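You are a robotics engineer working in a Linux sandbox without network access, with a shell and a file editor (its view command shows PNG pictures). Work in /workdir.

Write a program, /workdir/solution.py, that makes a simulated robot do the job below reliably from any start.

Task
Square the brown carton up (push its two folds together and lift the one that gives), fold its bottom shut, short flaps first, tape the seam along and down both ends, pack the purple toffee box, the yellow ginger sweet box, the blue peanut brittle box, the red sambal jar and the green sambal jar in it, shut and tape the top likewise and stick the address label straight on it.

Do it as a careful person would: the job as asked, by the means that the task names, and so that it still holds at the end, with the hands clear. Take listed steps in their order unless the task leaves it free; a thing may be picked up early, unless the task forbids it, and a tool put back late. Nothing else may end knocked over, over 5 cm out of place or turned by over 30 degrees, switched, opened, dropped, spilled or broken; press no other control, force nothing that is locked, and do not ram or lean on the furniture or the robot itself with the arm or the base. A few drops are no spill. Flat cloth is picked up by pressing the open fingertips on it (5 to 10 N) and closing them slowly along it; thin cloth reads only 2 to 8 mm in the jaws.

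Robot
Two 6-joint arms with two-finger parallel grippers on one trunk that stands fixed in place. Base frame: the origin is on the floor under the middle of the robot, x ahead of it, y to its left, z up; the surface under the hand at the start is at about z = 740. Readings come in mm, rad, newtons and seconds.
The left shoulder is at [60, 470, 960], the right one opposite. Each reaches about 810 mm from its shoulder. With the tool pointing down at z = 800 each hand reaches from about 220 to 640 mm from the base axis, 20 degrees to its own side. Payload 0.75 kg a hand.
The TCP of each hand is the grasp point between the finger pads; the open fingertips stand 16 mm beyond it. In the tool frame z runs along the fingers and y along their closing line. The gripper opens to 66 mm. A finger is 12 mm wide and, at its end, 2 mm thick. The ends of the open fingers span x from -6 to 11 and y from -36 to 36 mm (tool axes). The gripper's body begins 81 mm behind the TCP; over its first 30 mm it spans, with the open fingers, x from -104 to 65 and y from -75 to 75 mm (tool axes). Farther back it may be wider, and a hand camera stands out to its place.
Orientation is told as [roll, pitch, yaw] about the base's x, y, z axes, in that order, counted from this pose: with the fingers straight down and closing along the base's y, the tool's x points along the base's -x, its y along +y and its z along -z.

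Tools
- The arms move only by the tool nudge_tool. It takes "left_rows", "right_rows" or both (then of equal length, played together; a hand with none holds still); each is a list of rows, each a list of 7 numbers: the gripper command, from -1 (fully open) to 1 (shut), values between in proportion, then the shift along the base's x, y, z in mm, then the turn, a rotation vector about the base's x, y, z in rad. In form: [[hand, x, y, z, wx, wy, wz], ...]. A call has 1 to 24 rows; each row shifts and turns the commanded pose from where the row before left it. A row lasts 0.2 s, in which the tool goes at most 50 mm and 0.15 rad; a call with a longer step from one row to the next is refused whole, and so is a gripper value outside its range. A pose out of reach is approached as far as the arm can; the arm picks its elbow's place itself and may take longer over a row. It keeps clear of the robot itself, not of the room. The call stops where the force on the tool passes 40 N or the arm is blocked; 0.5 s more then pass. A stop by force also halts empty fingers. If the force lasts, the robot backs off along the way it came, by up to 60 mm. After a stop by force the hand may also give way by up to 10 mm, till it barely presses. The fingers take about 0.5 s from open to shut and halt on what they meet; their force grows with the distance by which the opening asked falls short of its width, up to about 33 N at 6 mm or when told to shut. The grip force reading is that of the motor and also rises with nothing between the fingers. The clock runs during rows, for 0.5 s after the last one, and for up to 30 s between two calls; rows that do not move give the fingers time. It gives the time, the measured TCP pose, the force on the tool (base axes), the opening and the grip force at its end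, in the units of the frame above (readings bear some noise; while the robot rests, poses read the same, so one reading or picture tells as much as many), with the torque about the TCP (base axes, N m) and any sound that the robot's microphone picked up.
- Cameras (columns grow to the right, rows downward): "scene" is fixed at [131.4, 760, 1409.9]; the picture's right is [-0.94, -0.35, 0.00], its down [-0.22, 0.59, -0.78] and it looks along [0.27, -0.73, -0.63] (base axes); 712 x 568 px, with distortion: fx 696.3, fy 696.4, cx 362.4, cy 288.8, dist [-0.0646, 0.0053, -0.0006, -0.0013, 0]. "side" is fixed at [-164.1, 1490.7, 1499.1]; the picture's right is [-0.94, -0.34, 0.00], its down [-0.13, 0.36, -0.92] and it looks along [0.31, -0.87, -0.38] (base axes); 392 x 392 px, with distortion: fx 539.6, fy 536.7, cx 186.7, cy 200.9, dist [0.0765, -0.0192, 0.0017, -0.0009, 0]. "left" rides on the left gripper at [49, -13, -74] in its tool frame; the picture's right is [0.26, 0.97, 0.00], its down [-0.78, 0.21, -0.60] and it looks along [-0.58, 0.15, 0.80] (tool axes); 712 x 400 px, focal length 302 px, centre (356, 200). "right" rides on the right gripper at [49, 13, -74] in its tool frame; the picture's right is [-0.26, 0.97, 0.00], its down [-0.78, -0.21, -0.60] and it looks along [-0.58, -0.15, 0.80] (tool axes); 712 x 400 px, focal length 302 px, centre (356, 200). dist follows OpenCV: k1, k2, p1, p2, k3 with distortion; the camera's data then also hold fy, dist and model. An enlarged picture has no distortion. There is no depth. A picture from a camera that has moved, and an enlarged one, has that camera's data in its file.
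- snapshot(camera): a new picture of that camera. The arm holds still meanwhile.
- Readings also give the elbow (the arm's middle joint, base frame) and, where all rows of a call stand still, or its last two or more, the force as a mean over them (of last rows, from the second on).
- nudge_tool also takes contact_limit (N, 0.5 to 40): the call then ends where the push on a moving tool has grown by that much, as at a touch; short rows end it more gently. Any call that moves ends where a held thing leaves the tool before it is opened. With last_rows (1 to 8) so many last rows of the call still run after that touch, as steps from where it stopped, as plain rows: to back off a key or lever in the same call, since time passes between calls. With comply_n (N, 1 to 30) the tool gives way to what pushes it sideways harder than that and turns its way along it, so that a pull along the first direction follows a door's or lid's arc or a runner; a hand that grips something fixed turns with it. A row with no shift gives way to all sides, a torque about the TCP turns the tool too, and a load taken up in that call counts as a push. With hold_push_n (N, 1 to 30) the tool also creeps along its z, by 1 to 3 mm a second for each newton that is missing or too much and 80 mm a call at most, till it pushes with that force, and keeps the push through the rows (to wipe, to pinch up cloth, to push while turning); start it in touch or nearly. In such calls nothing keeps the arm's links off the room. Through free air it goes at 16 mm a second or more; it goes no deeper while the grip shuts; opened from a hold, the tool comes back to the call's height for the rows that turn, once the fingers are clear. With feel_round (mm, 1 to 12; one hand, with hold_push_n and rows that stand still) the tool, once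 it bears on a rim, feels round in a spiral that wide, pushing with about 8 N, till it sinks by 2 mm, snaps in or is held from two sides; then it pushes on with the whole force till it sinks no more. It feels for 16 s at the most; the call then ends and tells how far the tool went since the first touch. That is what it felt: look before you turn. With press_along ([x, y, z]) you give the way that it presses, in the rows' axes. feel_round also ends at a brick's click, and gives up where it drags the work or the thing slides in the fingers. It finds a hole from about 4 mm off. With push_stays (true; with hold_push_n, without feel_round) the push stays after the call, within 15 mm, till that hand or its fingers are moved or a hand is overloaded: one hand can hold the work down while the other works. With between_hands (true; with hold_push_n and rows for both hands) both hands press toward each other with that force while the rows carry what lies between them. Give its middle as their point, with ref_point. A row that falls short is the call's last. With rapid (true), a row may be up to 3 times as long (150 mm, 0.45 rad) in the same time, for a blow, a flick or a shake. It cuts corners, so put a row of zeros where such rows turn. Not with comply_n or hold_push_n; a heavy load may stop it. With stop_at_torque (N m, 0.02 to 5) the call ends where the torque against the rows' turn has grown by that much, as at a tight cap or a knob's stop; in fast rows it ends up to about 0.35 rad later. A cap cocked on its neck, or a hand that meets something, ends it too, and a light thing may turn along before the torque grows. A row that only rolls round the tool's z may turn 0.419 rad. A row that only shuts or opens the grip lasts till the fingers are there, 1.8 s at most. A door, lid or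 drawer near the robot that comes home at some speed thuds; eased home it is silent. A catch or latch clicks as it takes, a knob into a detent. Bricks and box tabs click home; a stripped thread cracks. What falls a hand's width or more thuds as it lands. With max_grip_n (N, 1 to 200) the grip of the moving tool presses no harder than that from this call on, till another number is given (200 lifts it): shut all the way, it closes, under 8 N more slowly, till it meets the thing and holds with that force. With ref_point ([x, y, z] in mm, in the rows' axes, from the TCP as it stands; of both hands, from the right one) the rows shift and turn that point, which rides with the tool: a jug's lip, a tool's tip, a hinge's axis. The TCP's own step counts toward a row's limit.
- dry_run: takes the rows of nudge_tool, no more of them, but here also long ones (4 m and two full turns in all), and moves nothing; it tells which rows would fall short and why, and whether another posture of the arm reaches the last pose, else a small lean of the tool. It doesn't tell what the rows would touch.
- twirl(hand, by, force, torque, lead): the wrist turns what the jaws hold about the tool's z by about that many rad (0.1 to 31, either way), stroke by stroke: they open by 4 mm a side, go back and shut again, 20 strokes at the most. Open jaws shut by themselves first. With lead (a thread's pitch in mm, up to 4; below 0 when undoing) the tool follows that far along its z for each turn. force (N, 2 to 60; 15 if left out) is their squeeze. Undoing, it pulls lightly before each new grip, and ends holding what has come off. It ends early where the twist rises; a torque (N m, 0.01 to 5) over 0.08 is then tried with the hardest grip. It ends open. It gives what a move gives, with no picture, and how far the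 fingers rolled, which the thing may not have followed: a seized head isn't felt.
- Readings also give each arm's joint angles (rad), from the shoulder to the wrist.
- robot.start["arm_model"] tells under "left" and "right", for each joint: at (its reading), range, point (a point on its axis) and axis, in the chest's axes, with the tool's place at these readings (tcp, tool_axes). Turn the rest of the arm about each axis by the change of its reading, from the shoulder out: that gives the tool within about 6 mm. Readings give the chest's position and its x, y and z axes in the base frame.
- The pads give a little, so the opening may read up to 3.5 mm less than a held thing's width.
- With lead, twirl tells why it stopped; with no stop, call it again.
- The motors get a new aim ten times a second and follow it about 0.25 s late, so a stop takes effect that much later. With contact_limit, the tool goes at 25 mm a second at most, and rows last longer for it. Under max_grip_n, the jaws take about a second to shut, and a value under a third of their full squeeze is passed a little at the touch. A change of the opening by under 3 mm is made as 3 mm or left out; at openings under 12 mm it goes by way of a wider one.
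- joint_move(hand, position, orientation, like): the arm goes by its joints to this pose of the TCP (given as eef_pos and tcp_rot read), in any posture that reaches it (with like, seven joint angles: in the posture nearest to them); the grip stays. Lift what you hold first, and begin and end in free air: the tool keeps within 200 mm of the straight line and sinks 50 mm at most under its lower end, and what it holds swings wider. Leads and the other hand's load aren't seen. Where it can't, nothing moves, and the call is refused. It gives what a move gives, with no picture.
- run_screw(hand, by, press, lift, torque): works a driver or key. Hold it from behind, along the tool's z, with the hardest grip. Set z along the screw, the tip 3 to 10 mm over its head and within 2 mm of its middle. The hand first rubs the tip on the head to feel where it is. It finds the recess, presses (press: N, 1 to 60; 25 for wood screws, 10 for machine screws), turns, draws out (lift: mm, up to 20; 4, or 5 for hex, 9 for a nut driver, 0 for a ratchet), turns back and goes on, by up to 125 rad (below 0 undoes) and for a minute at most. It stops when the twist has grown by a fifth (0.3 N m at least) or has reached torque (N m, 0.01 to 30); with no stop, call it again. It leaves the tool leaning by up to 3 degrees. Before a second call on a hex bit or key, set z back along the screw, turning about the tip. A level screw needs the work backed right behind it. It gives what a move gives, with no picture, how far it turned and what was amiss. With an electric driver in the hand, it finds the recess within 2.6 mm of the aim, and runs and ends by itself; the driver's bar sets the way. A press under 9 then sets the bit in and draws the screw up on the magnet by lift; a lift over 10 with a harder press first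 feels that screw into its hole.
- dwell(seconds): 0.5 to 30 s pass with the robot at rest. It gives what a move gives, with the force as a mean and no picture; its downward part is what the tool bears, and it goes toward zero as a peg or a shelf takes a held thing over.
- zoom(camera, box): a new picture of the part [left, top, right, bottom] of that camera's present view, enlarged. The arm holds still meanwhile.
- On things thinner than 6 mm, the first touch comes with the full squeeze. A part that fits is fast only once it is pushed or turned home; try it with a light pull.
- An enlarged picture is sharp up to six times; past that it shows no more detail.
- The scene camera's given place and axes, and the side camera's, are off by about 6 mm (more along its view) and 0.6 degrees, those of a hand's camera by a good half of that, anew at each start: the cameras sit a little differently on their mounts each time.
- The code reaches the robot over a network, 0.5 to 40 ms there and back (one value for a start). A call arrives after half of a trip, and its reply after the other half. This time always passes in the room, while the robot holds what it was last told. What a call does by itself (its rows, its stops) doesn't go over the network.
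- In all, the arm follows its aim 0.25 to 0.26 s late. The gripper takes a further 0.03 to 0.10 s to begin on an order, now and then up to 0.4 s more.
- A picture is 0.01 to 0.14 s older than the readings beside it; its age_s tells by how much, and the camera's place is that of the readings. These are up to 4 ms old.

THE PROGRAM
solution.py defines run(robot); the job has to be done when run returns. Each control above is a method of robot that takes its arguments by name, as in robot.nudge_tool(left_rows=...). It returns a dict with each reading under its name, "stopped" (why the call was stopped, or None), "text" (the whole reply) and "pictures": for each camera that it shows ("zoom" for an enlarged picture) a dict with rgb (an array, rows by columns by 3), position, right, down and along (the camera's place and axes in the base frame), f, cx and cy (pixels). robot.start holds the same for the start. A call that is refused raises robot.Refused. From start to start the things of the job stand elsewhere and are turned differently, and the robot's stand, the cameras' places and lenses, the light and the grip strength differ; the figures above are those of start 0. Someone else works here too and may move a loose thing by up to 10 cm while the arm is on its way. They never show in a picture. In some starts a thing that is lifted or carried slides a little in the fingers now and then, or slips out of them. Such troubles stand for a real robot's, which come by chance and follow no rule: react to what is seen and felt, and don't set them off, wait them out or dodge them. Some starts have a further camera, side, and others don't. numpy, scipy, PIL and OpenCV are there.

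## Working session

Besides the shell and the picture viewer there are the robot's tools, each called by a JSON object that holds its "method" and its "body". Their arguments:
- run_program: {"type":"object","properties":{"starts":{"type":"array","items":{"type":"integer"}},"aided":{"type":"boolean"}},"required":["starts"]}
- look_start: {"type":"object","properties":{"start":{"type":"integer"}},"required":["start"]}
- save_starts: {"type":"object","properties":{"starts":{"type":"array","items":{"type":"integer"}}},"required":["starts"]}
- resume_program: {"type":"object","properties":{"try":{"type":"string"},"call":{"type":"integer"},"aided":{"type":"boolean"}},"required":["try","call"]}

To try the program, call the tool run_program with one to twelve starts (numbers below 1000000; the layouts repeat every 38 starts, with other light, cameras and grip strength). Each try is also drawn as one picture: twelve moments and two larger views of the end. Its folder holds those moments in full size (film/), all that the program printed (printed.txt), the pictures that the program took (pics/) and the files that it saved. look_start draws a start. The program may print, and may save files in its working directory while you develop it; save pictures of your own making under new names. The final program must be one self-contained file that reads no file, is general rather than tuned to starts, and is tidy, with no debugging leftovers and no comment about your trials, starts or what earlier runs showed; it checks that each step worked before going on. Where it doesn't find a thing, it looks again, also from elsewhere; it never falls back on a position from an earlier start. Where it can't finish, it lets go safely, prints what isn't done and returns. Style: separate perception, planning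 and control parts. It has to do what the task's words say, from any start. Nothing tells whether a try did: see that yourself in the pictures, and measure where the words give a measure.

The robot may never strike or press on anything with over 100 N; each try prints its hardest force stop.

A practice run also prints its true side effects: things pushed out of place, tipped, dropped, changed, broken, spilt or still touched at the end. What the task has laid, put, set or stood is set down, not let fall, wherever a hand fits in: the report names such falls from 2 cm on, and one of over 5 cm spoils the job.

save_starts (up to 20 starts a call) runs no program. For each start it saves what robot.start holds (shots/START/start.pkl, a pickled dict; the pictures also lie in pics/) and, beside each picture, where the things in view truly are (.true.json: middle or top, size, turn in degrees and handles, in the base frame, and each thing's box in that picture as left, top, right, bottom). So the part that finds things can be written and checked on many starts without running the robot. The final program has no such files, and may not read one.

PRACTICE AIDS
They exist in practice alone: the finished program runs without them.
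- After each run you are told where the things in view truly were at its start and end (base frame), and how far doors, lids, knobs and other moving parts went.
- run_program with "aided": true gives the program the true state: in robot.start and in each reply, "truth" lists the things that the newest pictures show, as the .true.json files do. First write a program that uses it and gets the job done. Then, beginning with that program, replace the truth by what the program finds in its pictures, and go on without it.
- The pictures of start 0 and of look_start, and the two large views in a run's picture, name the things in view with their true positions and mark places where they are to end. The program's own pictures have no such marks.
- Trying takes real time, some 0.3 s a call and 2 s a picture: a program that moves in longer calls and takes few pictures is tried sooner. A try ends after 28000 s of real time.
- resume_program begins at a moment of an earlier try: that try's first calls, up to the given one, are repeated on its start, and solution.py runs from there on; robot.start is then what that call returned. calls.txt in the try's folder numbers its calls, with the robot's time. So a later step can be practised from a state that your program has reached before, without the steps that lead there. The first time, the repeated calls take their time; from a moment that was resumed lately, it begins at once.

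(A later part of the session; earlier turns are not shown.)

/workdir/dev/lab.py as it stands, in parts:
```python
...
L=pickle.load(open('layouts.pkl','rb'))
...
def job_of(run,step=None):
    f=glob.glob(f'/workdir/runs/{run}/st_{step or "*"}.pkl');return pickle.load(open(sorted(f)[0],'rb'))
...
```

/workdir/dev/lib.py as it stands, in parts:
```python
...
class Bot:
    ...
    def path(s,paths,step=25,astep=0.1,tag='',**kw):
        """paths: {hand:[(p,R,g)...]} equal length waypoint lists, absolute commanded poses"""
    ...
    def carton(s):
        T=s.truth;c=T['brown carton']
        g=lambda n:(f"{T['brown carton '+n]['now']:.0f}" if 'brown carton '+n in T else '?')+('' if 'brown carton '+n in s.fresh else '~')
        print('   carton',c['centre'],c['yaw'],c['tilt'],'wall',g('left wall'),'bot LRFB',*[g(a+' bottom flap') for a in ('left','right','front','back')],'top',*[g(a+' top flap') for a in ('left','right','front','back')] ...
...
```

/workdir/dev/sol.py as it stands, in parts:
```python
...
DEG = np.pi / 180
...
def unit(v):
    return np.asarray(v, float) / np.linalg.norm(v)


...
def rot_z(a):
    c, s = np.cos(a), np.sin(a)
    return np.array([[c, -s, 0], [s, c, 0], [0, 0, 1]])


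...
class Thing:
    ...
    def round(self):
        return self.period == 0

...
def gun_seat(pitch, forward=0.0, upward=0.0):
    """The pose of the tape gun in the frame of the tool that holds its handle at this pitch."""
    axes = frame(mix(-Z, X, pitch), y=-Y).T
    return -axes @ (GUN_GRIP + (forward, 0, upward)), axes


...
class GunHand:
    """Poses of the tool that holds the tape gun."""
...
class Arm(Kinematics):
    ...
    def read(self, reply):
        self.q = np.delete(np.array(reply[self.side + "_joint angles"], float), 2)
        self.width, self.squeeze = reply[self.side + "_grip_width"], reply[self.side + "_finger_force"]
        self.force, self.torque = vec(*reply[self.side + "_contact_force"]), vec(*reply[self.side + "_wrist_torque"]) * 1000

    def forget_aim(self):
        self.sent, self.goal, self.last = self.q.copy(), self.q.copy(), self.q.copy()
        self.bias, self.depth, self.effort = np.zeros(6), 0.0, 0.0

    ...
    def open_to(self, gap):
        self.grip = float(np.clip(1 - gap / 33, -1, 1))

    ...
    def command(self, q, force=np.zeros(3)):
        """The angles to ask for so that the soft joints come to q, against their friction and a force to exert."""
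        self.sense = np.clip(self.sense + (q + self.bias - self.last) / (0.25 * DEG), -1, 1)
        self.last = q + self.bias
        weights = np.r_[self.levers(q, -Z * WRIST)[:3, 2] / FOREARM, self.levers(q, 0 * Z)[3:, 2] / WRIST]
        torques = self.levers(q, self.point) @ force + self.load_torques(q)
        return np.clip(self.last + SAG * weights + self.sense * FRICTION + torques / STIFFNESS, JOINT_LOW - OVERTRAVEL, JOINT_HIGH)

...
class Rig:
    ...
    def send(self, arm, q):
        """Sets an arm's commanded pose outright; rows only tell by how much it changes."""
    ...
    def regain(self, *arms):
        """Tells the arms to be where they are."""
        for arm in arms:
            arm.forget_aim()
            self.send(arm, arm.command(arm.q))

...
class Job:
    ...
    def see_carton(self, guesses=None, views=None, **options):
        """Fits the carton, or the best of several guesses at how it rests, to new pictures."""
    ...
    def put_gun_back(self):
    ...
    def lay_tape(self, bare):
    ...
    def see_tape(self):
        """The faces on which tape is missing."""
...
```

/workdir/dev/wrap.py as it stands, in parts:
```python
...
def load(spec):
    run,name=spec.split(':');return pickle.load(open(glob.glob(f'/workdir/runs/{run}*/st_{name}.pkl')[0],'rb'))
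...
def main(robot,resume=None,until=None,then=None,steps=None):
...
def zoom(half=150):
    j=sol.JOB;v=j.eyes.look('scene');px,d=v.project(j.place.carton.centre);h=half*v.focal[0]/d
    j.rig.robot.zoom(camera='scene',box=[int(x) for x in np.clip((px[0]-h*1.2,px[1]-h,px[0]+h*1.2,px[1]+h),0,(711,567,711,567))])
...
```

View /workdir/dev/v.png

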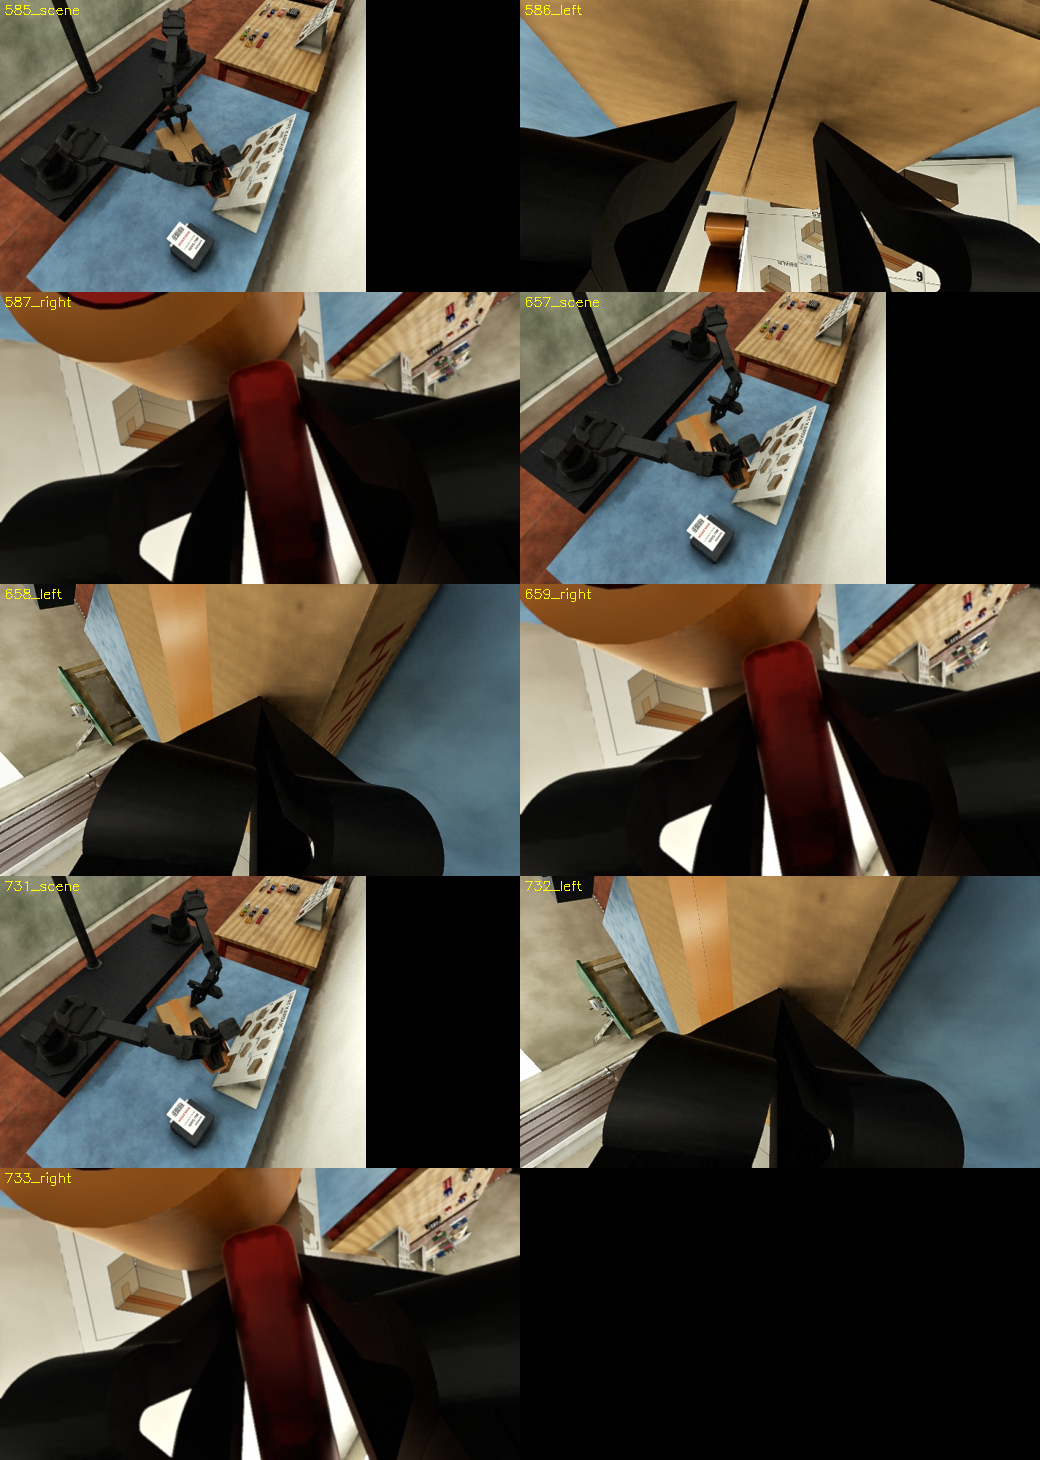

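```bash
cd /workdir; cat > solution.py <<'EOF'
import sys,os;sys.path.insert(0,'/workdir/dev')
from wrap import *
def run(robot):
    print(robot.start['text'][:700])
    o=robot.snapshot(camera='scene')
    for t in o.get('truth',[]):
        if 'gun' in t['name'] or t['name']=='brown carton': print(t)
    robot.zoom(camera='scene',box=[310,250,520,440]);robot.snapshot(camera='right')
    if 'side' in robot.start['pictures']: robot.snapshot(camera='side')
EOF
grep -n "def choose_work_place" -B12 -A22 src/3*.py | cut -c1-170
```

```text
src/32_hands.py-221-
src/32_hands.py-222-
src/32_hands.py-223-def label_ways(place):
src/32_hands.py-224-    """Ways, as (cost, [before, at], hand), to the end of the label that sticks out of the feeder."""
src/32_hands.py-225-    return [(abs(turn) / 25, hand.taking(place.label, place.behind_label()), hand) for turn in (0, 15, -15, 30, -30)
src/32_hands.py-226-            for flip in (1, -1) for hand in [LabelHand(turn, flip)]]
src/32_hands.py-227-
src/32_hands.py-228-
src/32_hands.py-229-WORK_PLACES = [vec(x, y, TABLE) for x, y in ((405, -90), (390, -80), (375, -70), (390, -45), (372, -45), (360, -25))]
src/32_hands.py-230-WORK_YAW = -38 * DEG
src/32_hands.py-231-
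src/32_hands.py-232-
src/32_hands.py:233:def choose_work_place(place):
src/32_hands.py-234-    """The first place for shutting the carton at which the tape gun and the hand that takes the label have room."""
src/32_hands.py-235-    def room(point):
src/32_hands.py-236-        carton = Carton(point + Z * (HALF_HEIGHT + BOARD), rot_z(WORK_YAW), np.pi / 2).changed(upper=np.pi / 2, lower=np.pi / 2)
src/32_hands.py-237-        gun = np.array([carton.at(along, across, -20) for along in (124, 170, 215) for across in (-40, 0, 40)])
src/32_hands.py-238-        hand = max(min(hand_clearance(pose, 40, [carton]) for pose in poses) for _, poses, _ in label_ways(place))
src/32_hands.py-239-        return min(place.feeder().distance(gun).min(), hand - 15, 15)
src/32_hands.py-240-
src/32_hands.py-241-    return max(WORK_PLACES, key=room)
src/32_hands.py-242-
src/32_hands.py-243-
src/32_hands.py-244-
src/32_hands.py-245-FOLD_ZONE = Block((395, 0, TABLE), (310, 520, 400))
src/32_hands.py-246-
src/32_hands.py-247-
src/32_hands.py-248-def way_out_for_gun(place):
src/32_hands.py-249-    """The least shift that takes the tape gun away from the flat carton's right fold and not against anything else."""
src/32_hands.py-250-    gun = place.gun
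src/32_hands.py-251-    points = np.vstack([*gun.layers[0][0], drum(ROLLER, 2 * ROLLER_RADIUS, 48)]) @ rot_z(gun.yaw).T + gun.place
src/32_hands.py-252-    others = [other for other in (place.feeder(), place.clutter) if other is not None]
src/32_hands.py-253-
src/32_hands.py-254-    def cost(shift):
src/32_hands.py-255-        room = min(other.distance(points + shift).min() for other in others)
```

{"method": "resume_program", "body": {"try": "133_start88", "call": 626, "aided": true}}

```text
start 88: the program ran to its end; ended at 1033 s after 3 calls; force stops 0; side effects: paket back top is still touched; paket gun is still touched; picture: runs/136_start88/film.png
truly, at the start (base frame, mm): brown carton middle [282.0, -74.0, 742.0], turned -85.0 degrees; purple toffee box middle [408.0, 164.0, 756.0], turned 11.0 degrees; brown carton inside top [238.0, -78.0, 828.0], turned -85.0 degrees; yellow ginger sweet box middle [547.0, -104.0, 755.0], turned 70.0 degrees; blue peanut brittle box middle [516.0, 76.0, 757.0], turned 168.0 degrees; red sambal jar middle [253.0, 191.0, 770.0], turned 123.0 degrees; green sambal jar middle [250.0, 297.0, 770.0], turned -153.0 degrees; address label middle [622.0, -428.0, 815.0], turned -97.0 degrees; brown carton back wall middle [296.0, -243.0, 752.0], turned to 178.0 degrees (shut 90.0, open 0.0); brown carton back top flap middle [390.0, -235.0, 752.0], turned to 0.0 degrees (shut 90.0, open 0.0); brown carton front top flap middle [376.0, -66.0, 742.0], turned to 0.0 degrees (shut 90.0, open 0.0); brown carton left wall middle [279.0, -39.0, 749.0], turned to 2.0 degrees (shut 90.0, open 0.0); brown carton left top flap middle [369.0, -31.0, 749.0], turned to 0.0 degrees (shut 90.0, open 0.0); brown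 carton right wall middle [299.0, -278.0, 745.0], turned to 2.0 degrees (shut 90.0, open 0.0); brown carton right top flap middle [389.0, -271.0, 745.0], turned to -0.0 degrees (shut 90.0, open 0.0); brown carton back bottom flap middle [203.0, -251.0, 752.0], turned to 0.0 degrees (shut 90.0, open 0.0)
truly, at the end (base frame, mm): brown carton middle [361.0, -155.0, 792.0], turned 145.0 degrees; purple toffee box middle [425.0, -52.0, 763.0], turned 147.0 degrees; brown carton inside top [410.0, -84.0, 748.0], turned 145.0 degrees; yellow ginger sweet box middle [423.0, -38.0, 794.0], turned 147.0 degrees; blue peanut brittle box middle [381.0, -121.0, 765.0], turned -34.0 degrees; red sambal jar middle [365.0, 11.0, 777.0], turned 80.0 degrees; green sambal jar middle [310.0, -75.0, 777.0], turned -159.0 degrees; address label middle [622.0, -428.0, 815.0], turned -97.0 degrees; brown carton back top flap middle [434.0, -47.0, 843.0], turned to 90.3 degrees (shut 90.0, open 0.0); red tape gun middle [595.0, -201.0, 924.0], turned 118.0 degrees; brown carton right top flap middle [345.0, -38.0, 839.0], turned to 90.0 degrees (shut 90.0, open 0.0); brown carton back wall middle [459.0, -12.0, 792.0], turned to 90.7 degrees (shut 90.0, open 0.0); brown carton front top flap middle [385.0, -120.0, 843.0], turned to 90.2 degrees (shut 90.0, open 0.0); brown carton right wall middle [310.0, -14.0, 792.0], turned to 89.3 degrees (shut 90.0, open 0.0); brown carton back bottom flap middle [434.0, -47.0, 742.0], turned to 90.0 degrees (shut 90.0, open 0.0); brown carton left top flap middle [474.0, -129.0, 839.0], turned to 90.7 degrees (shut 90.0, open 0.0)
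truly, parts that move: brown carton back wall turns from 90 (shut) to 0 (open) degrees: 178 at the start, 45 to 178 on the way, 90.7 at the end; brown carton back top flap turns from 90 (shut) to 0 (open) degrees: 0 at the start, -6.3 to 90.3 on the way, 90.3 at the end; brown carton front top flap turns from 90 (shut) to 0 (open) degrees: 0 at the start, -0.2 to 90.4 on the way, 90.2 at the end; brown carton left wall turns from 90 (shut) to 0 (open) degrees: 2 at the start, 2 to 135 on the way, 89.4 at the end; brown carton left top flap turns from 90 (shut) to 0 (open) degrees: 0 at the start, 0 to 149.6 on the way, 90.7 at the end; brown carton right wall turns from 90 (shut) to 0 (open) degrees: 2 at the start, 2 to 135 on the way, 89.3 at the end; brown carton right top flap turns from 90 (shut) to 0 (open) degrees: -0 at the start, -0 to 96.7 on the way, 90 at the end; brown carton back bottom flap turns from 90 (shut) to 0 (open) degrees: 0 at the start, -3.1 to 90.4 on the way, 90 at the end
time: 1033.2
left_eef_pos: [409.4, -0.9, 853.6]
left_tcp_rot: [-0.648, -0.267, -0.686]
left_contact_force: [-4.5, 3.6, 16.7]
left_wrist_torque: [-0.08, 0.21, 0.01]
left_grip_width: 0.0
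left_finger_force: 25.7
left_joint angles: [0.728, 0.782, 0.0, 1.215, 0.778, 1.009, -0.433]
left_elbow: [249.0, 301.0, 1131.1]
right_eef_pos: [590.3, -196.7, 966.1]
right_tcp_rot: [0.538, -0.901, 0.541]
right_contact_force: [10.2, -2.4, -4.4]
right_wrist_torque: [-0.58, -0.81, 0.01]
right_grip_width: 22.8
right_finger_force: 32.8
right_joint angles: [0.244, 0.538, 0.0, 1.424, 1.152, 0.85, -1.23]
right_elbow: [259.0, -420.9, 1186.8]
right joints allow a turn about the tool's z of: [4.189, -1.745]
chest position
{'name': 'brown carton', 'centre': [361.0, -155.0, 792.0], 'size': [240.0, 101.0, 4.0], 'yaw': 145.0, 'tilt': 90, 'foot_top_z': [742.0, 843.0]}
{'name': 'red tape gun', 'centre': [595.0, -201.0, 924.0], 'size': [307.0, 125.0, 58.0], 'yaw': 118.0, 'tilt': 98, 'foot_top_z': [757.0, 1091.0], 'handles': [[594.0, -215.0, 1018.0]]}
```

```bash
cd /workdir; python3 -c "
import cv2,glob,numpy as np
F=sorted(glob.glob('runs/136_start88/pics/*.png'),key=lambda p:int(p.split('/')[-1].split('_')[0]))[-3:];print(F)
I=[cv2.imread(f) for f in F];I=[cv2.resize(i,None,fx=560/i.shape[0],fy=560/i.shape[0]) for i in I[:2]]
cv2.imwrite('/workdir/dev/v.png',np.hstack(I))"; cd dev; cat > ta.py <<'EOF'
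from lab import *
C=vec(595,-201,924);H=vec(594,-215,1018);R=rot_z(-35*DEG);c=vec(410,-84,792)
print('centre',(C-c)@R,'handle',(H-c)@R,'tcp',(vec(590.3,-196.7,966.1)-c)@R)
d=unit(C-H)@R;print(d,np.arctan2(d[0],-d[2])/DEG-10.3)
for run in ('135_start88','135_start97'):
    j=job_of(run,'shut_top')[0];P=j.place.clutter.tree.data;L=(P-j.place.carton.centre)@j.place.carton.axes
    print(run,j.work,len(P));print(np.round(L[(abs(L[:,1])<70)&(L[:,0]<330)]).astype(int).tolist())
EOF
python3 ta.py
```

```text
['runs/136_start88/pics/680_scene.png', 'runs/136_start88/pics/681_zoom.png', 'runs/136_start88/pics/682_right.png']
centre [218.7  10.3 132. ] handle [225.9  -1.8 226. ] tcp [212.3  11.1 174.1]
[-0.1  0.1 -1. ] -14.686676463887274
135_start88 [405. -90. 740.] 303
[[252, 57, -24], [270, 70, -14], [252, 57, -39], [270, 70, -34]]
135_start97 [360. -25. 740.] 160
[]
```

View /workdir/dev/v.png

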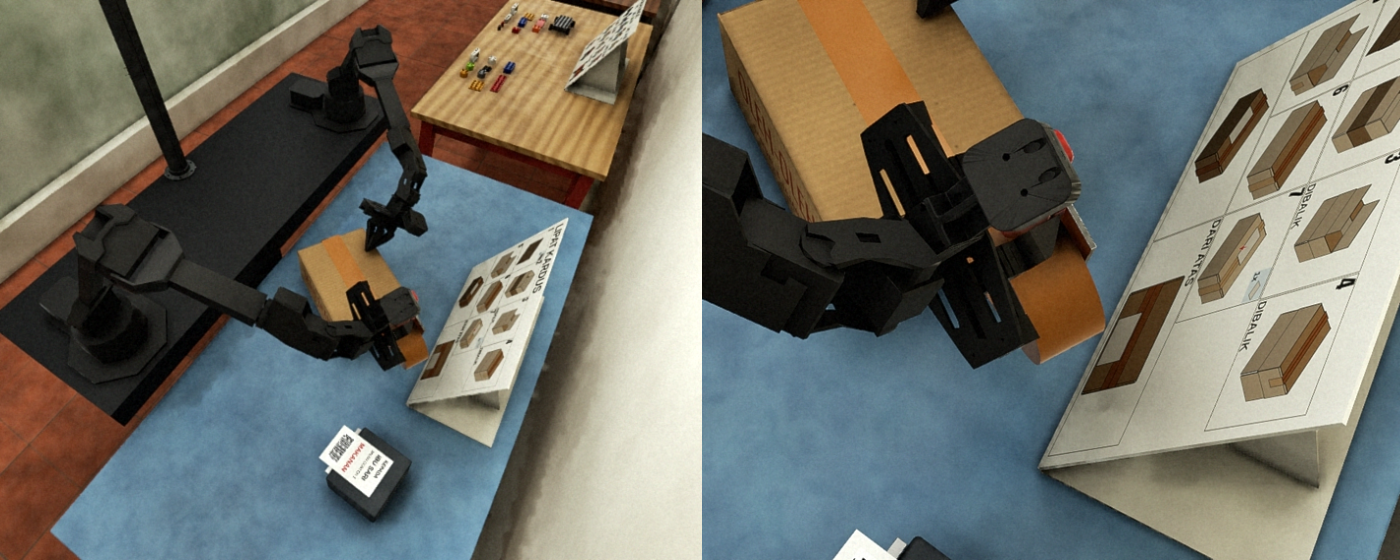

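```bash
cd /workdir/runs; python3 - <<'EOF'
import glob,re
for f in sorted(glob.glob('1[12][0-9]_start*/log.txt')+glob.glob('13*_start*/log.txt')):
    L=open(f).read().split('\n')
    for i,l in enumerate(L):
        if l.startswith('   seat'):
            blk=L[i:i+22];r=[x for x in blk if x.startswith('   roller')];w=[x for x in blk if re.match(r'  \[136 +(2|13|38) -19',x)]
            if not r or not w: continue
            t=[re.search(r'true\[(.*?)\] ax\[(.*?)\] t(\S+)',x) for x in w];t=[x for x in t if x]
            if not t: continue
            print(f[:11].replace('start',''),' '.join(l.split()[1:-2]),'|',re.search(r'\[.*?\]',r[0])[0],'|',' '.join(t[-1][1].split()),'ax',' '.join(t[-1][2].split()),'t',t[-1][3],'n',len(w))
EOF
```

```text
111_45 36.64 [-1.1 1.5] | [5.2 5.2] | 140 2 38 ax -1 -5 t -17 n 5
111_47 46.42 [-3.6 2.7] | [8.8 3.1] | 141 2 40 ax 0 -5 t -17 n 5
111_49 51.66 [-0.9 5.7] | [7.1 0.9] | 139 0 30 ax -1 -2 t -16 n 5
111_51 34.1 [-1.9 4.3] | [13.5  2.4] | 139 2 36 ax -1 -6 t -19 n 3
114_38 47.5 [-0.2 -0.3] | [7. 1.] | 139 1 33 ax 0 -3 t -17 n 3
114_38 47.23 [-1.9 1.2] | [7.9 1.8] | 135 1 39 ax 0 -3 t -17 n 4
114_49 48.52 [-0.9 0.3] | [6.1 1.3] | 140 3 36 ax 0 -3 t -16 n 5
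114_51 35.34 [0.1 5.3] | [13.9  2.2] | 139 1 38 ax 0 -5 t -17 n 4
114_51 34.63 [0.8 3.4] | [15.1  0.9] | 133 5 42 ax 0 -6 t -17 n 4
114_57 39.56 [0.8 5.9] | [8. 1.] | 140 4 37 ax 0 -4 t -16 n 4
114_57 49.37 [-0.5 1.3] | [5.6 1.5] | 134 3 38 ax -1 -2 t -17 n 4
114_73 48.6 [-1.3 3.2] | [6.6 4.7] | 139 4 37 ax 0 -4 t -15 n 4
114_73 49.12 [-1.4 1.4] | [5.9 4.1] | 135 4 40 ax 0 -4 t -15 n 4
117_11 35.71 [-0.6 6.5] | [11.1  1.3] | 141 2 37 ax -1 -5 t -17 n 3
117_39 46.1 [-2.6 3.4] | [11.   5.2] | 138 6 35 ax 0 -5 t -16 n 6
117_39 47.42 [0.7 0.8] | [4.4 6.6] | 136 3 40 ax 0 -3 t -18 n 3
117_40 48.22 [-3.4 2.3] | [7.5 3.5] | 139 1 38 ax 0 -4 t -16 n 4
117_40 49.23 [-1.4 1.3] | [5.7 2.1] | 133 5 40 ax 0 -3 t -17 n 3
117_42 37.01 [-1.3 2.6] | [7.4 2. ] | 139 6 36 ax -1 -6 t -17 n 3
117_42 34.02 [-0.7 4.5] | [10.6  2. ] | 133 6 41 ax -1 -7 t -17 n 5
117_52 49.02 [-2.8 0.8] | [1.9 4.3] | 139 2 37 ax -1 -2 t -16 n 4
117_52 49.58 [-2. 0.7] | [2.5 4.3] | 132 5 42 ax 0 -3 t -17 n 3
117_53 47.5 [-3. 2.5] | [4.5 4.6] | 139 2 46 ax -1 -4 t -18 n 4
117_53 47.98 [-3.8 5.3] | [6.9 4.2] | 133 4 46 ax -1 -5 t -17 n 4
117_54 48.4 [ 0.2 -1.1] | [5.  0.1] | 139 1 35 ax 0 -2 t -18 n 4
117_54 47.8 [0.7 1.6] | [-26.1  -6. ] | 141 9 39 ax 0 -4 t -18 n 4
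117_54 48.61 [-0. 3.1] | [6.8 0.9] | 135 -1 40 ax -1 -3 t -17 n 3
117_55 43.45 [0.8 3.8] | [7.4 4.7] | 138 3 37 ax -1 -4 t -17 n 3
117_55 40.15 [-0.3 4.8] | [9.3 3.8] | 136 3 38 ax -2 -5 t -16 n 3
117_59 39.55 [-0.4 2.1] | [4.1 1.6] | 139 6 35 ax 0 -3 t -17 n 3
117_59 36.3 [-1.8 4.9] | [7.1 3.5] | 135 5 40 ax -2 -5 t -16 n 4
117_63 44.95 [-3.6 2.4] | [5.4 4.7] | 140 3 35 ax 0 -4 t -18 n 3
117_63 47.07 [-4.7 4.1] | [8.1 4.5] | 135 3 36 ax -1 -4 t -17 n 3
125_48 36.62 [ 1.7 -1.6] | [6.4 1.7] | 141 1 36 ax 0 -3 t -18 n 5
125_48 36.66 [0.9 2.2] | [8.4 3.3] | 135 1 35 ax 0 -4 t -17 n 3
125_50 36.36 [-1.2 1.7] | [7.2 1.3] | 140 3 36 ax -1 -4 t -17 n 4
125_50 47.48 [-5.7 2.1] | [3.2 3.4] | 134 3 42 ax -1 -3 t -18 n 3
125_64 50.62 [-0.7 5.1] | [5.8 4.7] | 140 -2 40 ax 0 -3 t -16 n 6
125_65 47.6 [ 0.5 -1.1] | [4.5 4.9] | 141 -2 34 ax -1 -3 t -18 n 3
125_65 46.67 [-0.1 0.5] | [4.6 6.5] | 134 5 41 ax 0 -4 t -18 n 3
125_66 47.92 [-0.8 -2. ] | [4.6 5.1] | 140 0 35 ax -1 -2 t -18 n 4
125_66 47.61 [ 0.7 -0.4] | [5.3 6. ] | 133 3 39 ax 0 -3 t -18 n 4
125_68 39.15 [0.5 6.6] | [4.1 6.4] | 140 1 41 ax -1 -3 t -16 n 5
125_68 48.5 [-2.1 0.2] | [3.1 4.8] | 133 4 41 ax -1 -3 t -17 n 4
125_69 49.9 [-1.7 2.8] | [3.8 4.7] | 141 -1 36 ax 0 -2 t -15 n 5
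125_69 49.52 [0.2 0.2] | [2.6 2.6] | 133 1 38 ax 1 -2 t -16 n 4
125_70 49.3 [-8.6 4. ] | [5. 4.] | 141 0 39 ax 0 -2 t -16 n 6
125_71 48.1 [-1.9 1.4] | [6.9 3.7] | 141 1 41 ax -1 -3 t -17 n 4
125_72 41.78 [-2.5 4.4] | [8.  4.7] | 140 3 38 ax -2 -5 t -16 n 3
125_72 43.77 [-1.2 3.1] | [7.2 4.3] | 133 6 43 ax -1 -5 t -17 n 4
125_75 48.49 [-6.5 2.2] | [5.3 6.9] | 140 0 37 ax 0 -3 t -16 n 5
125_75 36.54 [-0.2 2.2] | [6.3 6.2] | 136 5 43 ax -1 -4 t -17 n 4
135_88 35.64 [-0.7 3.9] | [7.  2.9] | 138 3 37 ax 0 -5 t -18 n 4
135_88 37.59 [0.2 1.8] | [7.1 2. ] | 135 4 37 ax -1 -5 t -18 n 3
135_97 47.57 [-2.7 4.5] | [8.4 6.2] | 141 0 38 ax -1 -4 t -17 n 3
135_97 49.64 [-3.3 1.6] | [7.1 6.9] | 135 0 42 ax -2 -2 t -16 n 4
```

```bash
cd /workdir; sed -n '530,572p' runs/133_start88/calls.txt | awk '{printf "%s %s %s; ", $1,$2,substr($4,1,5)}'; sed -n 1,78p src/32_hands.py | grep -n "def anchor_pose" -A8; grep -n "def anchor_pose" -A8 src/*.py;  grep -n "def see_carton" -A28 src/*.py
```

```text
530 885.1 nudge; 531 885.1 snaps; 532 885.1 snaps; 533 887.1 nudge; 534 887.8 nudge; 535 888.9 nudge; 536 889.6 nudge; 537 890.4 nudge; 538 891.5 nudge; 539 892.5 dwell; 540 894.2 nudge; 541 899.6 nudge; 542 903.7 nudge; 543 904.5 nudge; 544 904.5 snaps; 545 904.5 snaps; 546 904.6 snaps; 547 906.0 nudge; 548 908.2 nudge; 549 908.9 nudge; 550 909.6 nudge; 551 911.1 nudge; 552 912.0 nudge; 553 913.6 nudge; 554 914.3 nudge; 555 915.8 nudge; 556 917.4 nudge; 557 918.1 nudge; 558 919.2 nudge; 559 920.4 nudge; 560 921.5 nudge; 561 923.4 nudge; 562 925.8 nudge; 563 926.7 nudge; 564 928.1 nudge; 565 930.4 nudge; 566 931.3 nudge; 567 932.3 nudge; 568 934.2 nudge; 569 936.5 nudge; 570 939.0 nudge; 571 941.8 nudge; 572 943.5 nudge; src/32_hands.py:125:def anchor_pose(carton):
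src/32_hands.py-126-    """Where the shut left fingers hold the carton down and leave the seam free."""
src/32_hands.py-127-    s, n = carton.axes[:, 0], carton.axes[:, 1]
src/32_hands.py-128-    return placed(carton.at(-45, 60, TOP), frame(-Z - n * 0.85 + s * 0.25, y=n), TIP)
src/32_hands.py-129-
src/32_hands.py-130-
src/32_hands.py-131-class Clamp:
src/32_hands.py-132-    """Poses in which the hands squeeze the long walls: two fingertips of the left hand against one of the right."""
src/32_hands.py-133-
src/52_square.py:84:    def see_carton(self, guesses=None, views=None, **options):
src/52_square.py-85-        """Fits the carton, or the best of several guesses at how it rests, to new pictures."""
src/52_square.py-86-        views = views or self.eyes.look_all()
src/52_square.py-87-        for more in ({}, {"reach": 45}):
src/52_square.py-88-            best = max((guess.fitted(views, **{**options, **more}) for guess in guesses or [self.place.carton]), key=lambda c: c.score)
src/52_square.py-89-            if best.score > 0:
src/52_square.py-90-                self.place.carton = best
src/52_square.py-91-                DEV.seen()
src/52_square.py-92-                return best
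src/52_square.py-93-        raise Trouble("the carton was not seen where it should be")
```

```bash
cd /workdir; cat > solution.py <<'EOF'
import sys,os;sys.path.insert(0,'/workdir/dev')
from wrap import *
def go(job):
    rig,left,right=job.rig,job.left,job.right
    job.eyes.errors,job.eyes.gains=pickle.load(open('/tmp/cal_133_start88.pkl','rb'))
    for a in rig.arms: a.zero=job.eyes.errors[a.side][6:]
    left.forget_aim();rig.send(left,left.command(left.q,-Z*17))
    right.open_to(0);right.forget_aim();job.gun_hand=GunHand(right,gun_seat(46*DEG));rig.regain(right)
    job.see_carton()
    job.lay_tape([-1,0,1]);job.put_gun_back();print(job.see_tape())
def run(robot):
    main(robot,resume='135_start88:shut_top',steps=[],then=go)
EOF
```

```text
(no output)
```

{"method": "resume_program", "body": {"try": "133_start88", "call": 546, "aided": true}}

```text
start 88: the program ran to its end; ended at 1000 s after 89 calls; force stops 0; side effects: none; picture: runs/137_start88/film.png
truly, at the start (base frame, mm): brown carton middle [282.0, -74.0, 742.0], turned -85.0 degrees; purple toffee box middle [408.0, 164.0, 756.0], turned 11.0 degrees; brown carton inside top [238.0, -78.0, 828.0], turned -85.0 degrees; yellow ginger sweet box middle [547.0, -104.0, 755.0], turned 70.0 degrees; blue peanut brittle box middle [516.0, 76.0, 757.0], turned 168.0 degrees; red sambal jar middle [253.0, 191.0, 770.0], turned 123.0 degrees; green sambal jar middle [250.0, 297.0, 770.0], turned -153.0 degrees; address label middle [622.0, -428.0, 815.0], turned -97.0 degrees; brown carton back wall middle [296.0, -243.0, 752.0], turned to 178.0 degrees (shut 90.0, open 0.0); brown carton back top flap middle [390.0, -235.0, 752.0], turned to 0.0 degrees (shut 90.0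, open 0.0); brown carton front top flap middle [376.0, -66.0, 742.0], turned to 0.0 degrees (shut 90.0, open 0.0); brown carton left wall middle [279.0, -39.0, 749.0], turned to 2.0 degrees (shut 90.0, open 0.0); brown carton left top flap middle [369.0, -31.0, 749.0], turned to 0.0 degrees (shut 90.0, open 0.0); brown carton right wall middle [299.0, -278.0, 745.0], turned to 2.0 degrees (shut 90.0, open 0.0); brown carton right top flap middle [389.0, -271.0, 745.0], turned to -0.0 degrees (shut 90.0, open 0.0); brown carton back bottom flap middle [203.0, -251.0, 752.0], turned to 0.0 degrees (shut 90.0, open 0.0)
truly, at the end (base frame, mm): brown carton middle [361.0, -156.0, 792.0], turned 145.0 degrees; purple toffee box middle [425.0, -53.0, 763.0], turned 147.0 degrees; brown carton inside top [411.0, -84.0, 748.0], turned 145.0 degrees; yellow ginger sweet box middle [423.0, -39.0, 794.0], turned 147.0 degrees; blue peanut brittle box middle [381.0, -121.0, 765.0], turned -34.0 degrees; red sambal jar middle [366.0, 11.0, 777.0], turned 80.0 degrees; address label middle [622.0, -428.0, 815.0], turned -97.0 degrees; brown carton left top flap middle [474.0, -129.0, 839.0], turned to 90.7 degrees (shut 90.0, open 0.0); brown carton left wall middle [510.0, -153.0, 792.0], turned to 89.4 degrees (shut 90.0, open 0.0); brown carton right top flap middle [346.0, -39.0, 839.0], turned to 90.0 degrees (shut 90.0, open 0.0); brown carton right wall middle [310.0, -14.0, 792.0], turned to 89.4 degrees (shut 90.0, open 0.0); brown carton left bottom flap middle [474.0, -129.0, 745.0], turned to 89.7 degrees (shut 90.0, open 0.0); brown carton front top flap middle [386.0, -120.0, 843.0], turned to 90.2 degrees (shut 90.0, open 0.0); brown carton back top flap middle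 [434.0, -48.0, 843.0], turned to 90.3 degrees (shut 90.0, open 0.0); brown carton back wall middle [459.0, -12.0, 792.0], turned to 90.6 degrees (shut 90.0, open 0.0); brown carton back bottom flap middle [434.0, -48.0, 742.0], turned to 90.0 degrees (shut 90.0, open 0.0)
truly, parts that move: brown carton back wall turns from 90 (shut) to 0 (open) degrees: 178 at the start, 45 to 178 on the way, 90.6 at the end; brown carton back top flap turns from 90 (shut) to 0 (open) degrees: 0 at the start, -6.3 to 90.3 on the way, 90.3 at the end; brown carton front top flap turns from 90 (shut) to 0 (open) degrees: 0 at the start, -0.2 to 90.4 on the way, 90.2 at the end; brown carton left wall turns from 90 (shut) to 0 (open) degrees: 2 at the start, 2 to 135 on the way, 89.4 at the end; brown carton left top flap turns from 90 (shut) to 0 (open) degrees: 0 at the start, 0 to 149.6 on the way, 90.7 at the end; brown carton right wall turns from 90 (shut) to 0 (open) degrees: 2 at the start, 2 to 135 on the way, 89.4 at the end; brown carton right top flap turns from 90 (shut) to 0 (open) degrees: -0 at the start, -0 to 96.7 on the way, 90 at the end; brown carton back bottom flap turns from 90 (shut) to 0 (open) degrees: 0 at the start, -3.1 to 90.4 on the way, 90 at the end
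```

```bash
cd /workdir; cut -c1-200 runs/137_start88/log.txt
```

```text
  LAG right 235
   M[407 -81 794] yaw-34 cor90 up[90 90 90 90] lo[90 90 90 90] sh0.99 | T[361, -155, 792] 145/90 w88~,89 B 90 90~ 90~ 90 T 91 90 90 90
   seat 35.25 [1.7 6.3] 42380.0 0.97
   M[408 -80 794] yaw-33 cor90 up[90 90 90 90] lo[90 90 90 90] sh0.99 | T[361, -155, 792] 145/90 w88~,89 B 90 90~ 90~ 90 T 91 90 90 90
   seam -2.5 -1.83 0.44
   roller [12.6  2.2] 1967.3 0.96
   M[406 -83 794] yaw-35 cor90 up[90 90 90 90] lo[90 90 90 90] sh0.00 | T[361, -155, 792] 145/90 w88~,89 B 90 90~ 90~ 90 T 91 90 90 90
  bring R[178  -8  86]m[-1 -1 -1] f [0.1 0.8 0.8] true[174  -5  86] ax[4 4] t-18 w22 T[361, -155, 792] 145/90  rip rip rip rip rip, rip rip rip rip, rip rip, rip rip rip rip rip snap
  [136   2 -19  35] R[137   1   2]m[-1 -1  0] f [ 5.1  1.  -0.2] true[136   3   2] ax[-1 -6] t-18 w22 T[361, -155, 792] 145/90  rip
  [136  13 -19  40] R[135   0  12]m[0 0 1] f [ 3.1  0.3 -1.7] true[138   5  10] ax[ 0 -6] t-17 w22 T[361, -155, 792] 145/90 
  [136  38 -19  40] R[136   0  36]m[0 0 2] f [ 3.7 -0.3 -0.7] true[136   3  34] ax[-1 -6] t-18 w22 T[361, -155, 792] 145/90 
  [136  38 -19  48] R[134   0  38]m[1 0 0] f [ 4.8  0.5 -0.8] true[137   5  36] ax[-1 -6] t-17 w22 T[361, -155, 792] 145/90  rip
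  [136  44 -19  25] R[135   1  44]m[ 1 -1  0] f [ 2.9  0.8 -0.6] true[137   4  42] ax[-1 -6] t-17 w22 T[361, -155, 792] 145/90 
  [136  69 -12   5] R[133   1  69]m[ 3 -1  0] f [0.5 0.3 1.3] true[136   4  67] ax[ 0 -6] t-10 w22 T[361, -155, 792] 145/90 
  [104  70  -5   0] R[102   1  71]m[ 1 -1 -1] f [0.1 0.7 0.2] true[103   3  70] ax[ 1 -6] t-3 w22 T[361, -155, 792] 145/90 
  [103  65  -3  40] R[104   0  67]m[-1  0 -2] f [ 0.4 -0.   4.6] true[101   1  67] ax[ 1 -6] t-1 w22 T[361, -156, 792] 145/90 
  [107  65  -3  60] R[104  -2  65]m[2 2 0] f [-0.5 -0.6  3.1] true[103   0  66] ax[ 1 -5] t-2 w22 T[361, -156, 792] 145/90  rip
  [107  65  -3  60] R[109   1  66]m[-2 -1 -1] f [0.4 0.8 9.2] true[104   3  66] ax[ 0 -6] t-4 w22 T[361, -156, 792] 145/90 
  [80 65  2 60] R[82 -2 65]m[-2  2  0] f [0.6 1.1 5.4] true[76 -1 66] ax[ 1 -5] t2 w22 T[361, -156, 792] 145/90  rip, rip
  [45 65  8 60] R[48 -2 65]m[-3  2  0] f [0.5 1.7 3.8] true[43 -1 66] ax[ 2 -5] t8 w22 T[361, -156, 792] 145/90  rip
  [20 65 13 60] R[24 -4 65]m[-4  3  0] f [0.4 1.9 6.3] true[19 -2 66] ax[ 2 -5] t13 w22 T[361, -156, 792] 145/90  rip, rip
  [-8 65 20 60] R[-3 -8 65]m[-4  8  1] f [0.8 2.2 6.6] true[-10  -8  66] ax[ 3 -4] t19 w22 T[361, -156, 792] 145/90  rip
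  [-40  65  28  60] R[-32  -6  63]m[-8  6  2] f [ 1.3 -0.5 10.6] true[-35 -10  66] ax[ 3 -2] t29 w22 T[361, -156, 792] 145/90  rip
  [-75  65  37  60] R[-67  -6  61]m[-8  6  4] f [ 1.9 -0.2  7.6] true[-69  -9  65] ax[ 4 -1] t39 w22 T[361, -156, 792] 145/90  rip, rip
  [-98  65  43  60] R[-91  -2  61]m[-7  2  4] f [ 1.1 -0.9  8.5] true[-93  -6  66] ax[ 3 -2] t45 w22 T[361, -156, 792] 145/90  rip
  [-111   65   46   60] R[-108   -1   60]m[-3  1  5] f [ 1.3 -0.8  5.7] true[-108   -5   66] ax[ 4 -2] t48 w22 T[361, -156, 792] 145/90  rip
  [-132   65   50   40] R[-134   -4   52]m[ 2  4 13] f [ 0.4  0.4 -0.5] true[-139   -9   53] ax[ 4 -2] t49 w22 T[361, -156, 792] 145/90 
  [-138   45   56    0] R[-140   -6   35]m[ 2  6 10] f [-0.1  0.2  0.2] true[-144  -12   39] ax[ 3 -1] t55 w22 T[361, -156, 792] 145/90 
  [-136   44   58   35] R[-132   -6   37]m[-4  6  7] f [-2.3  0.7 -1. ] true[-136  -10   39] ax[ 3 -1] t58 w22 T[361, -156, 792] 145/90 
  [-136   37   58   40] R[-130   -4   33]m[-6  4  4] f [-4.5  0.3  0.9] true[-136   -9   33] ax[ 4 -1] t57 w22 T[361, -156, 792] 145/90  rip
  [-136   13   58   40] R[-130   -3   12]m[-6  3  1] f [-3.9  1.1  0.3] true[-137   -9   10] ax[ 4 -1] t57 w22 T[361, -156, 792] 145/90  rip
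  [-136    2   58   25] R[-129   -3   -1]m[-7  3  3] f [-2.7  0.8  0.5] true[-137   -7   -2] ax[ 4 -2] t57 w22 T[361, -156, 792] 145/90 
  [743]  heard: snap
  [-240  110   10    0] R[-242   -2  104]m[2 2 6] f [-0.3 -0.5  0.8] true[-249   -7  106] ax[ 1 -3] t9 w22 T[361, -156, 792] 145/90  snap
   M[410 -86 794] yaw-35 cor90 up[90 90 90 90] lo[90 90 90 90] sh1.00 | T[361, -156, 792] 145/90 w89,89 B 90 90~ 90~ 90 T 91 90 90 90
   tape [20 22 25 26 26 25 28 26 28 27 27 28 27 27 26 26 25 25 25 25 27 28 29 29 29 29 28 27 25 24 23 22 20 19 19 18 18] {-1: array([30., 30., 31., 32.], dtype=float32), 1: array([28., 29., 30., 31.],
[]
== then 761
```

```bash
cd /workdir/dev; python3 - <<'EOF'
import cv2,glob,numpy as np
def g(run,n): return cv2.imread(glob.glob(f'/workdir/runs/{run}/pics/{n:03d}_*.png')[0])
last=sorted(glob.glob('/workdir/runs/137_start88/pics/*_right.png'),key=lambda p:int(p.split('/')[-1].split('_')[0]))[-1]
A=[g('133_start88',n) for n in (639,714,793)]+[cv2.imread(last)]
B=[g('133_start88',n) for n in (638,713,792)]+[cv2.imread(last.replace(last.split('/')[-1],f"{int(last.split('/')[-1].split('_')[0])-1}_left.png"))]
f=lambda i:cv2.resize(np.clip(i[80:300,270:490]*1.5,0,255).astype(np.uint8),None,fx=2,fy=2,interpolation=cv2.INTER_CUBIC)
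cv2.imwrite('v.png',np.vstack([np.hstack([f(i) for i in A]),np.hstack([f(i) for i in B])]))
EOF
sed -n '615,700p' ../runs/133_start88/calls.txt | awk 'NR>1{printf "%s:%.1f%s ", $1,$2-p,($4=="nudge_tool"?"":substr($4,1,1))} {p=$2}'
```

```text
616:0.0s 617:0.1s 618:1.1 619:1.7 620:0.9 621:1.5 622:1.1 623:0.9 624:0.8 625:0.7 626:0.9 627:1.6 628:0.7 629:0.7 630:0.7 631:1.0 632:1.3 633:1.7 634:1.3 635:0.8 636:1.1 637:1.2 638:0.7 639:2.2 640:2.3 641:1.9 642:2.7 643:2.6 644:2.5 645:1.9 646:1.3 647:1.6 648:1.5 649:0.7 650:1.1 651:0.8 652:1.5 653:0.9 654:5.4 655:1.1 656:2.5 657:5.4 658:4.5 659:1.5 660:0.8 661:1.7 662:0.7 663:1.4 664:1.8 665:1.7 666:5.4 667:4.3 668:1.0d 669:0.1s 670:0.0s 671:0.0s 672:2.5 673:0.9 674:0.9 675:0.9 676:5.4 677:4.4 678:0.0s 679:0.1s 680:1.7 681:1.0 682:1.2 683:1.3 684:1.0d 685:1.9 686:5.4 687:1.9 688:0.0s 689:0.1s 690:0.0s 691:1.1 692:2.1 693:0.7 694:0.7 695:1.5 696:1.2 697:0.7 698:0.7 699:0.9 700:0.8 
```

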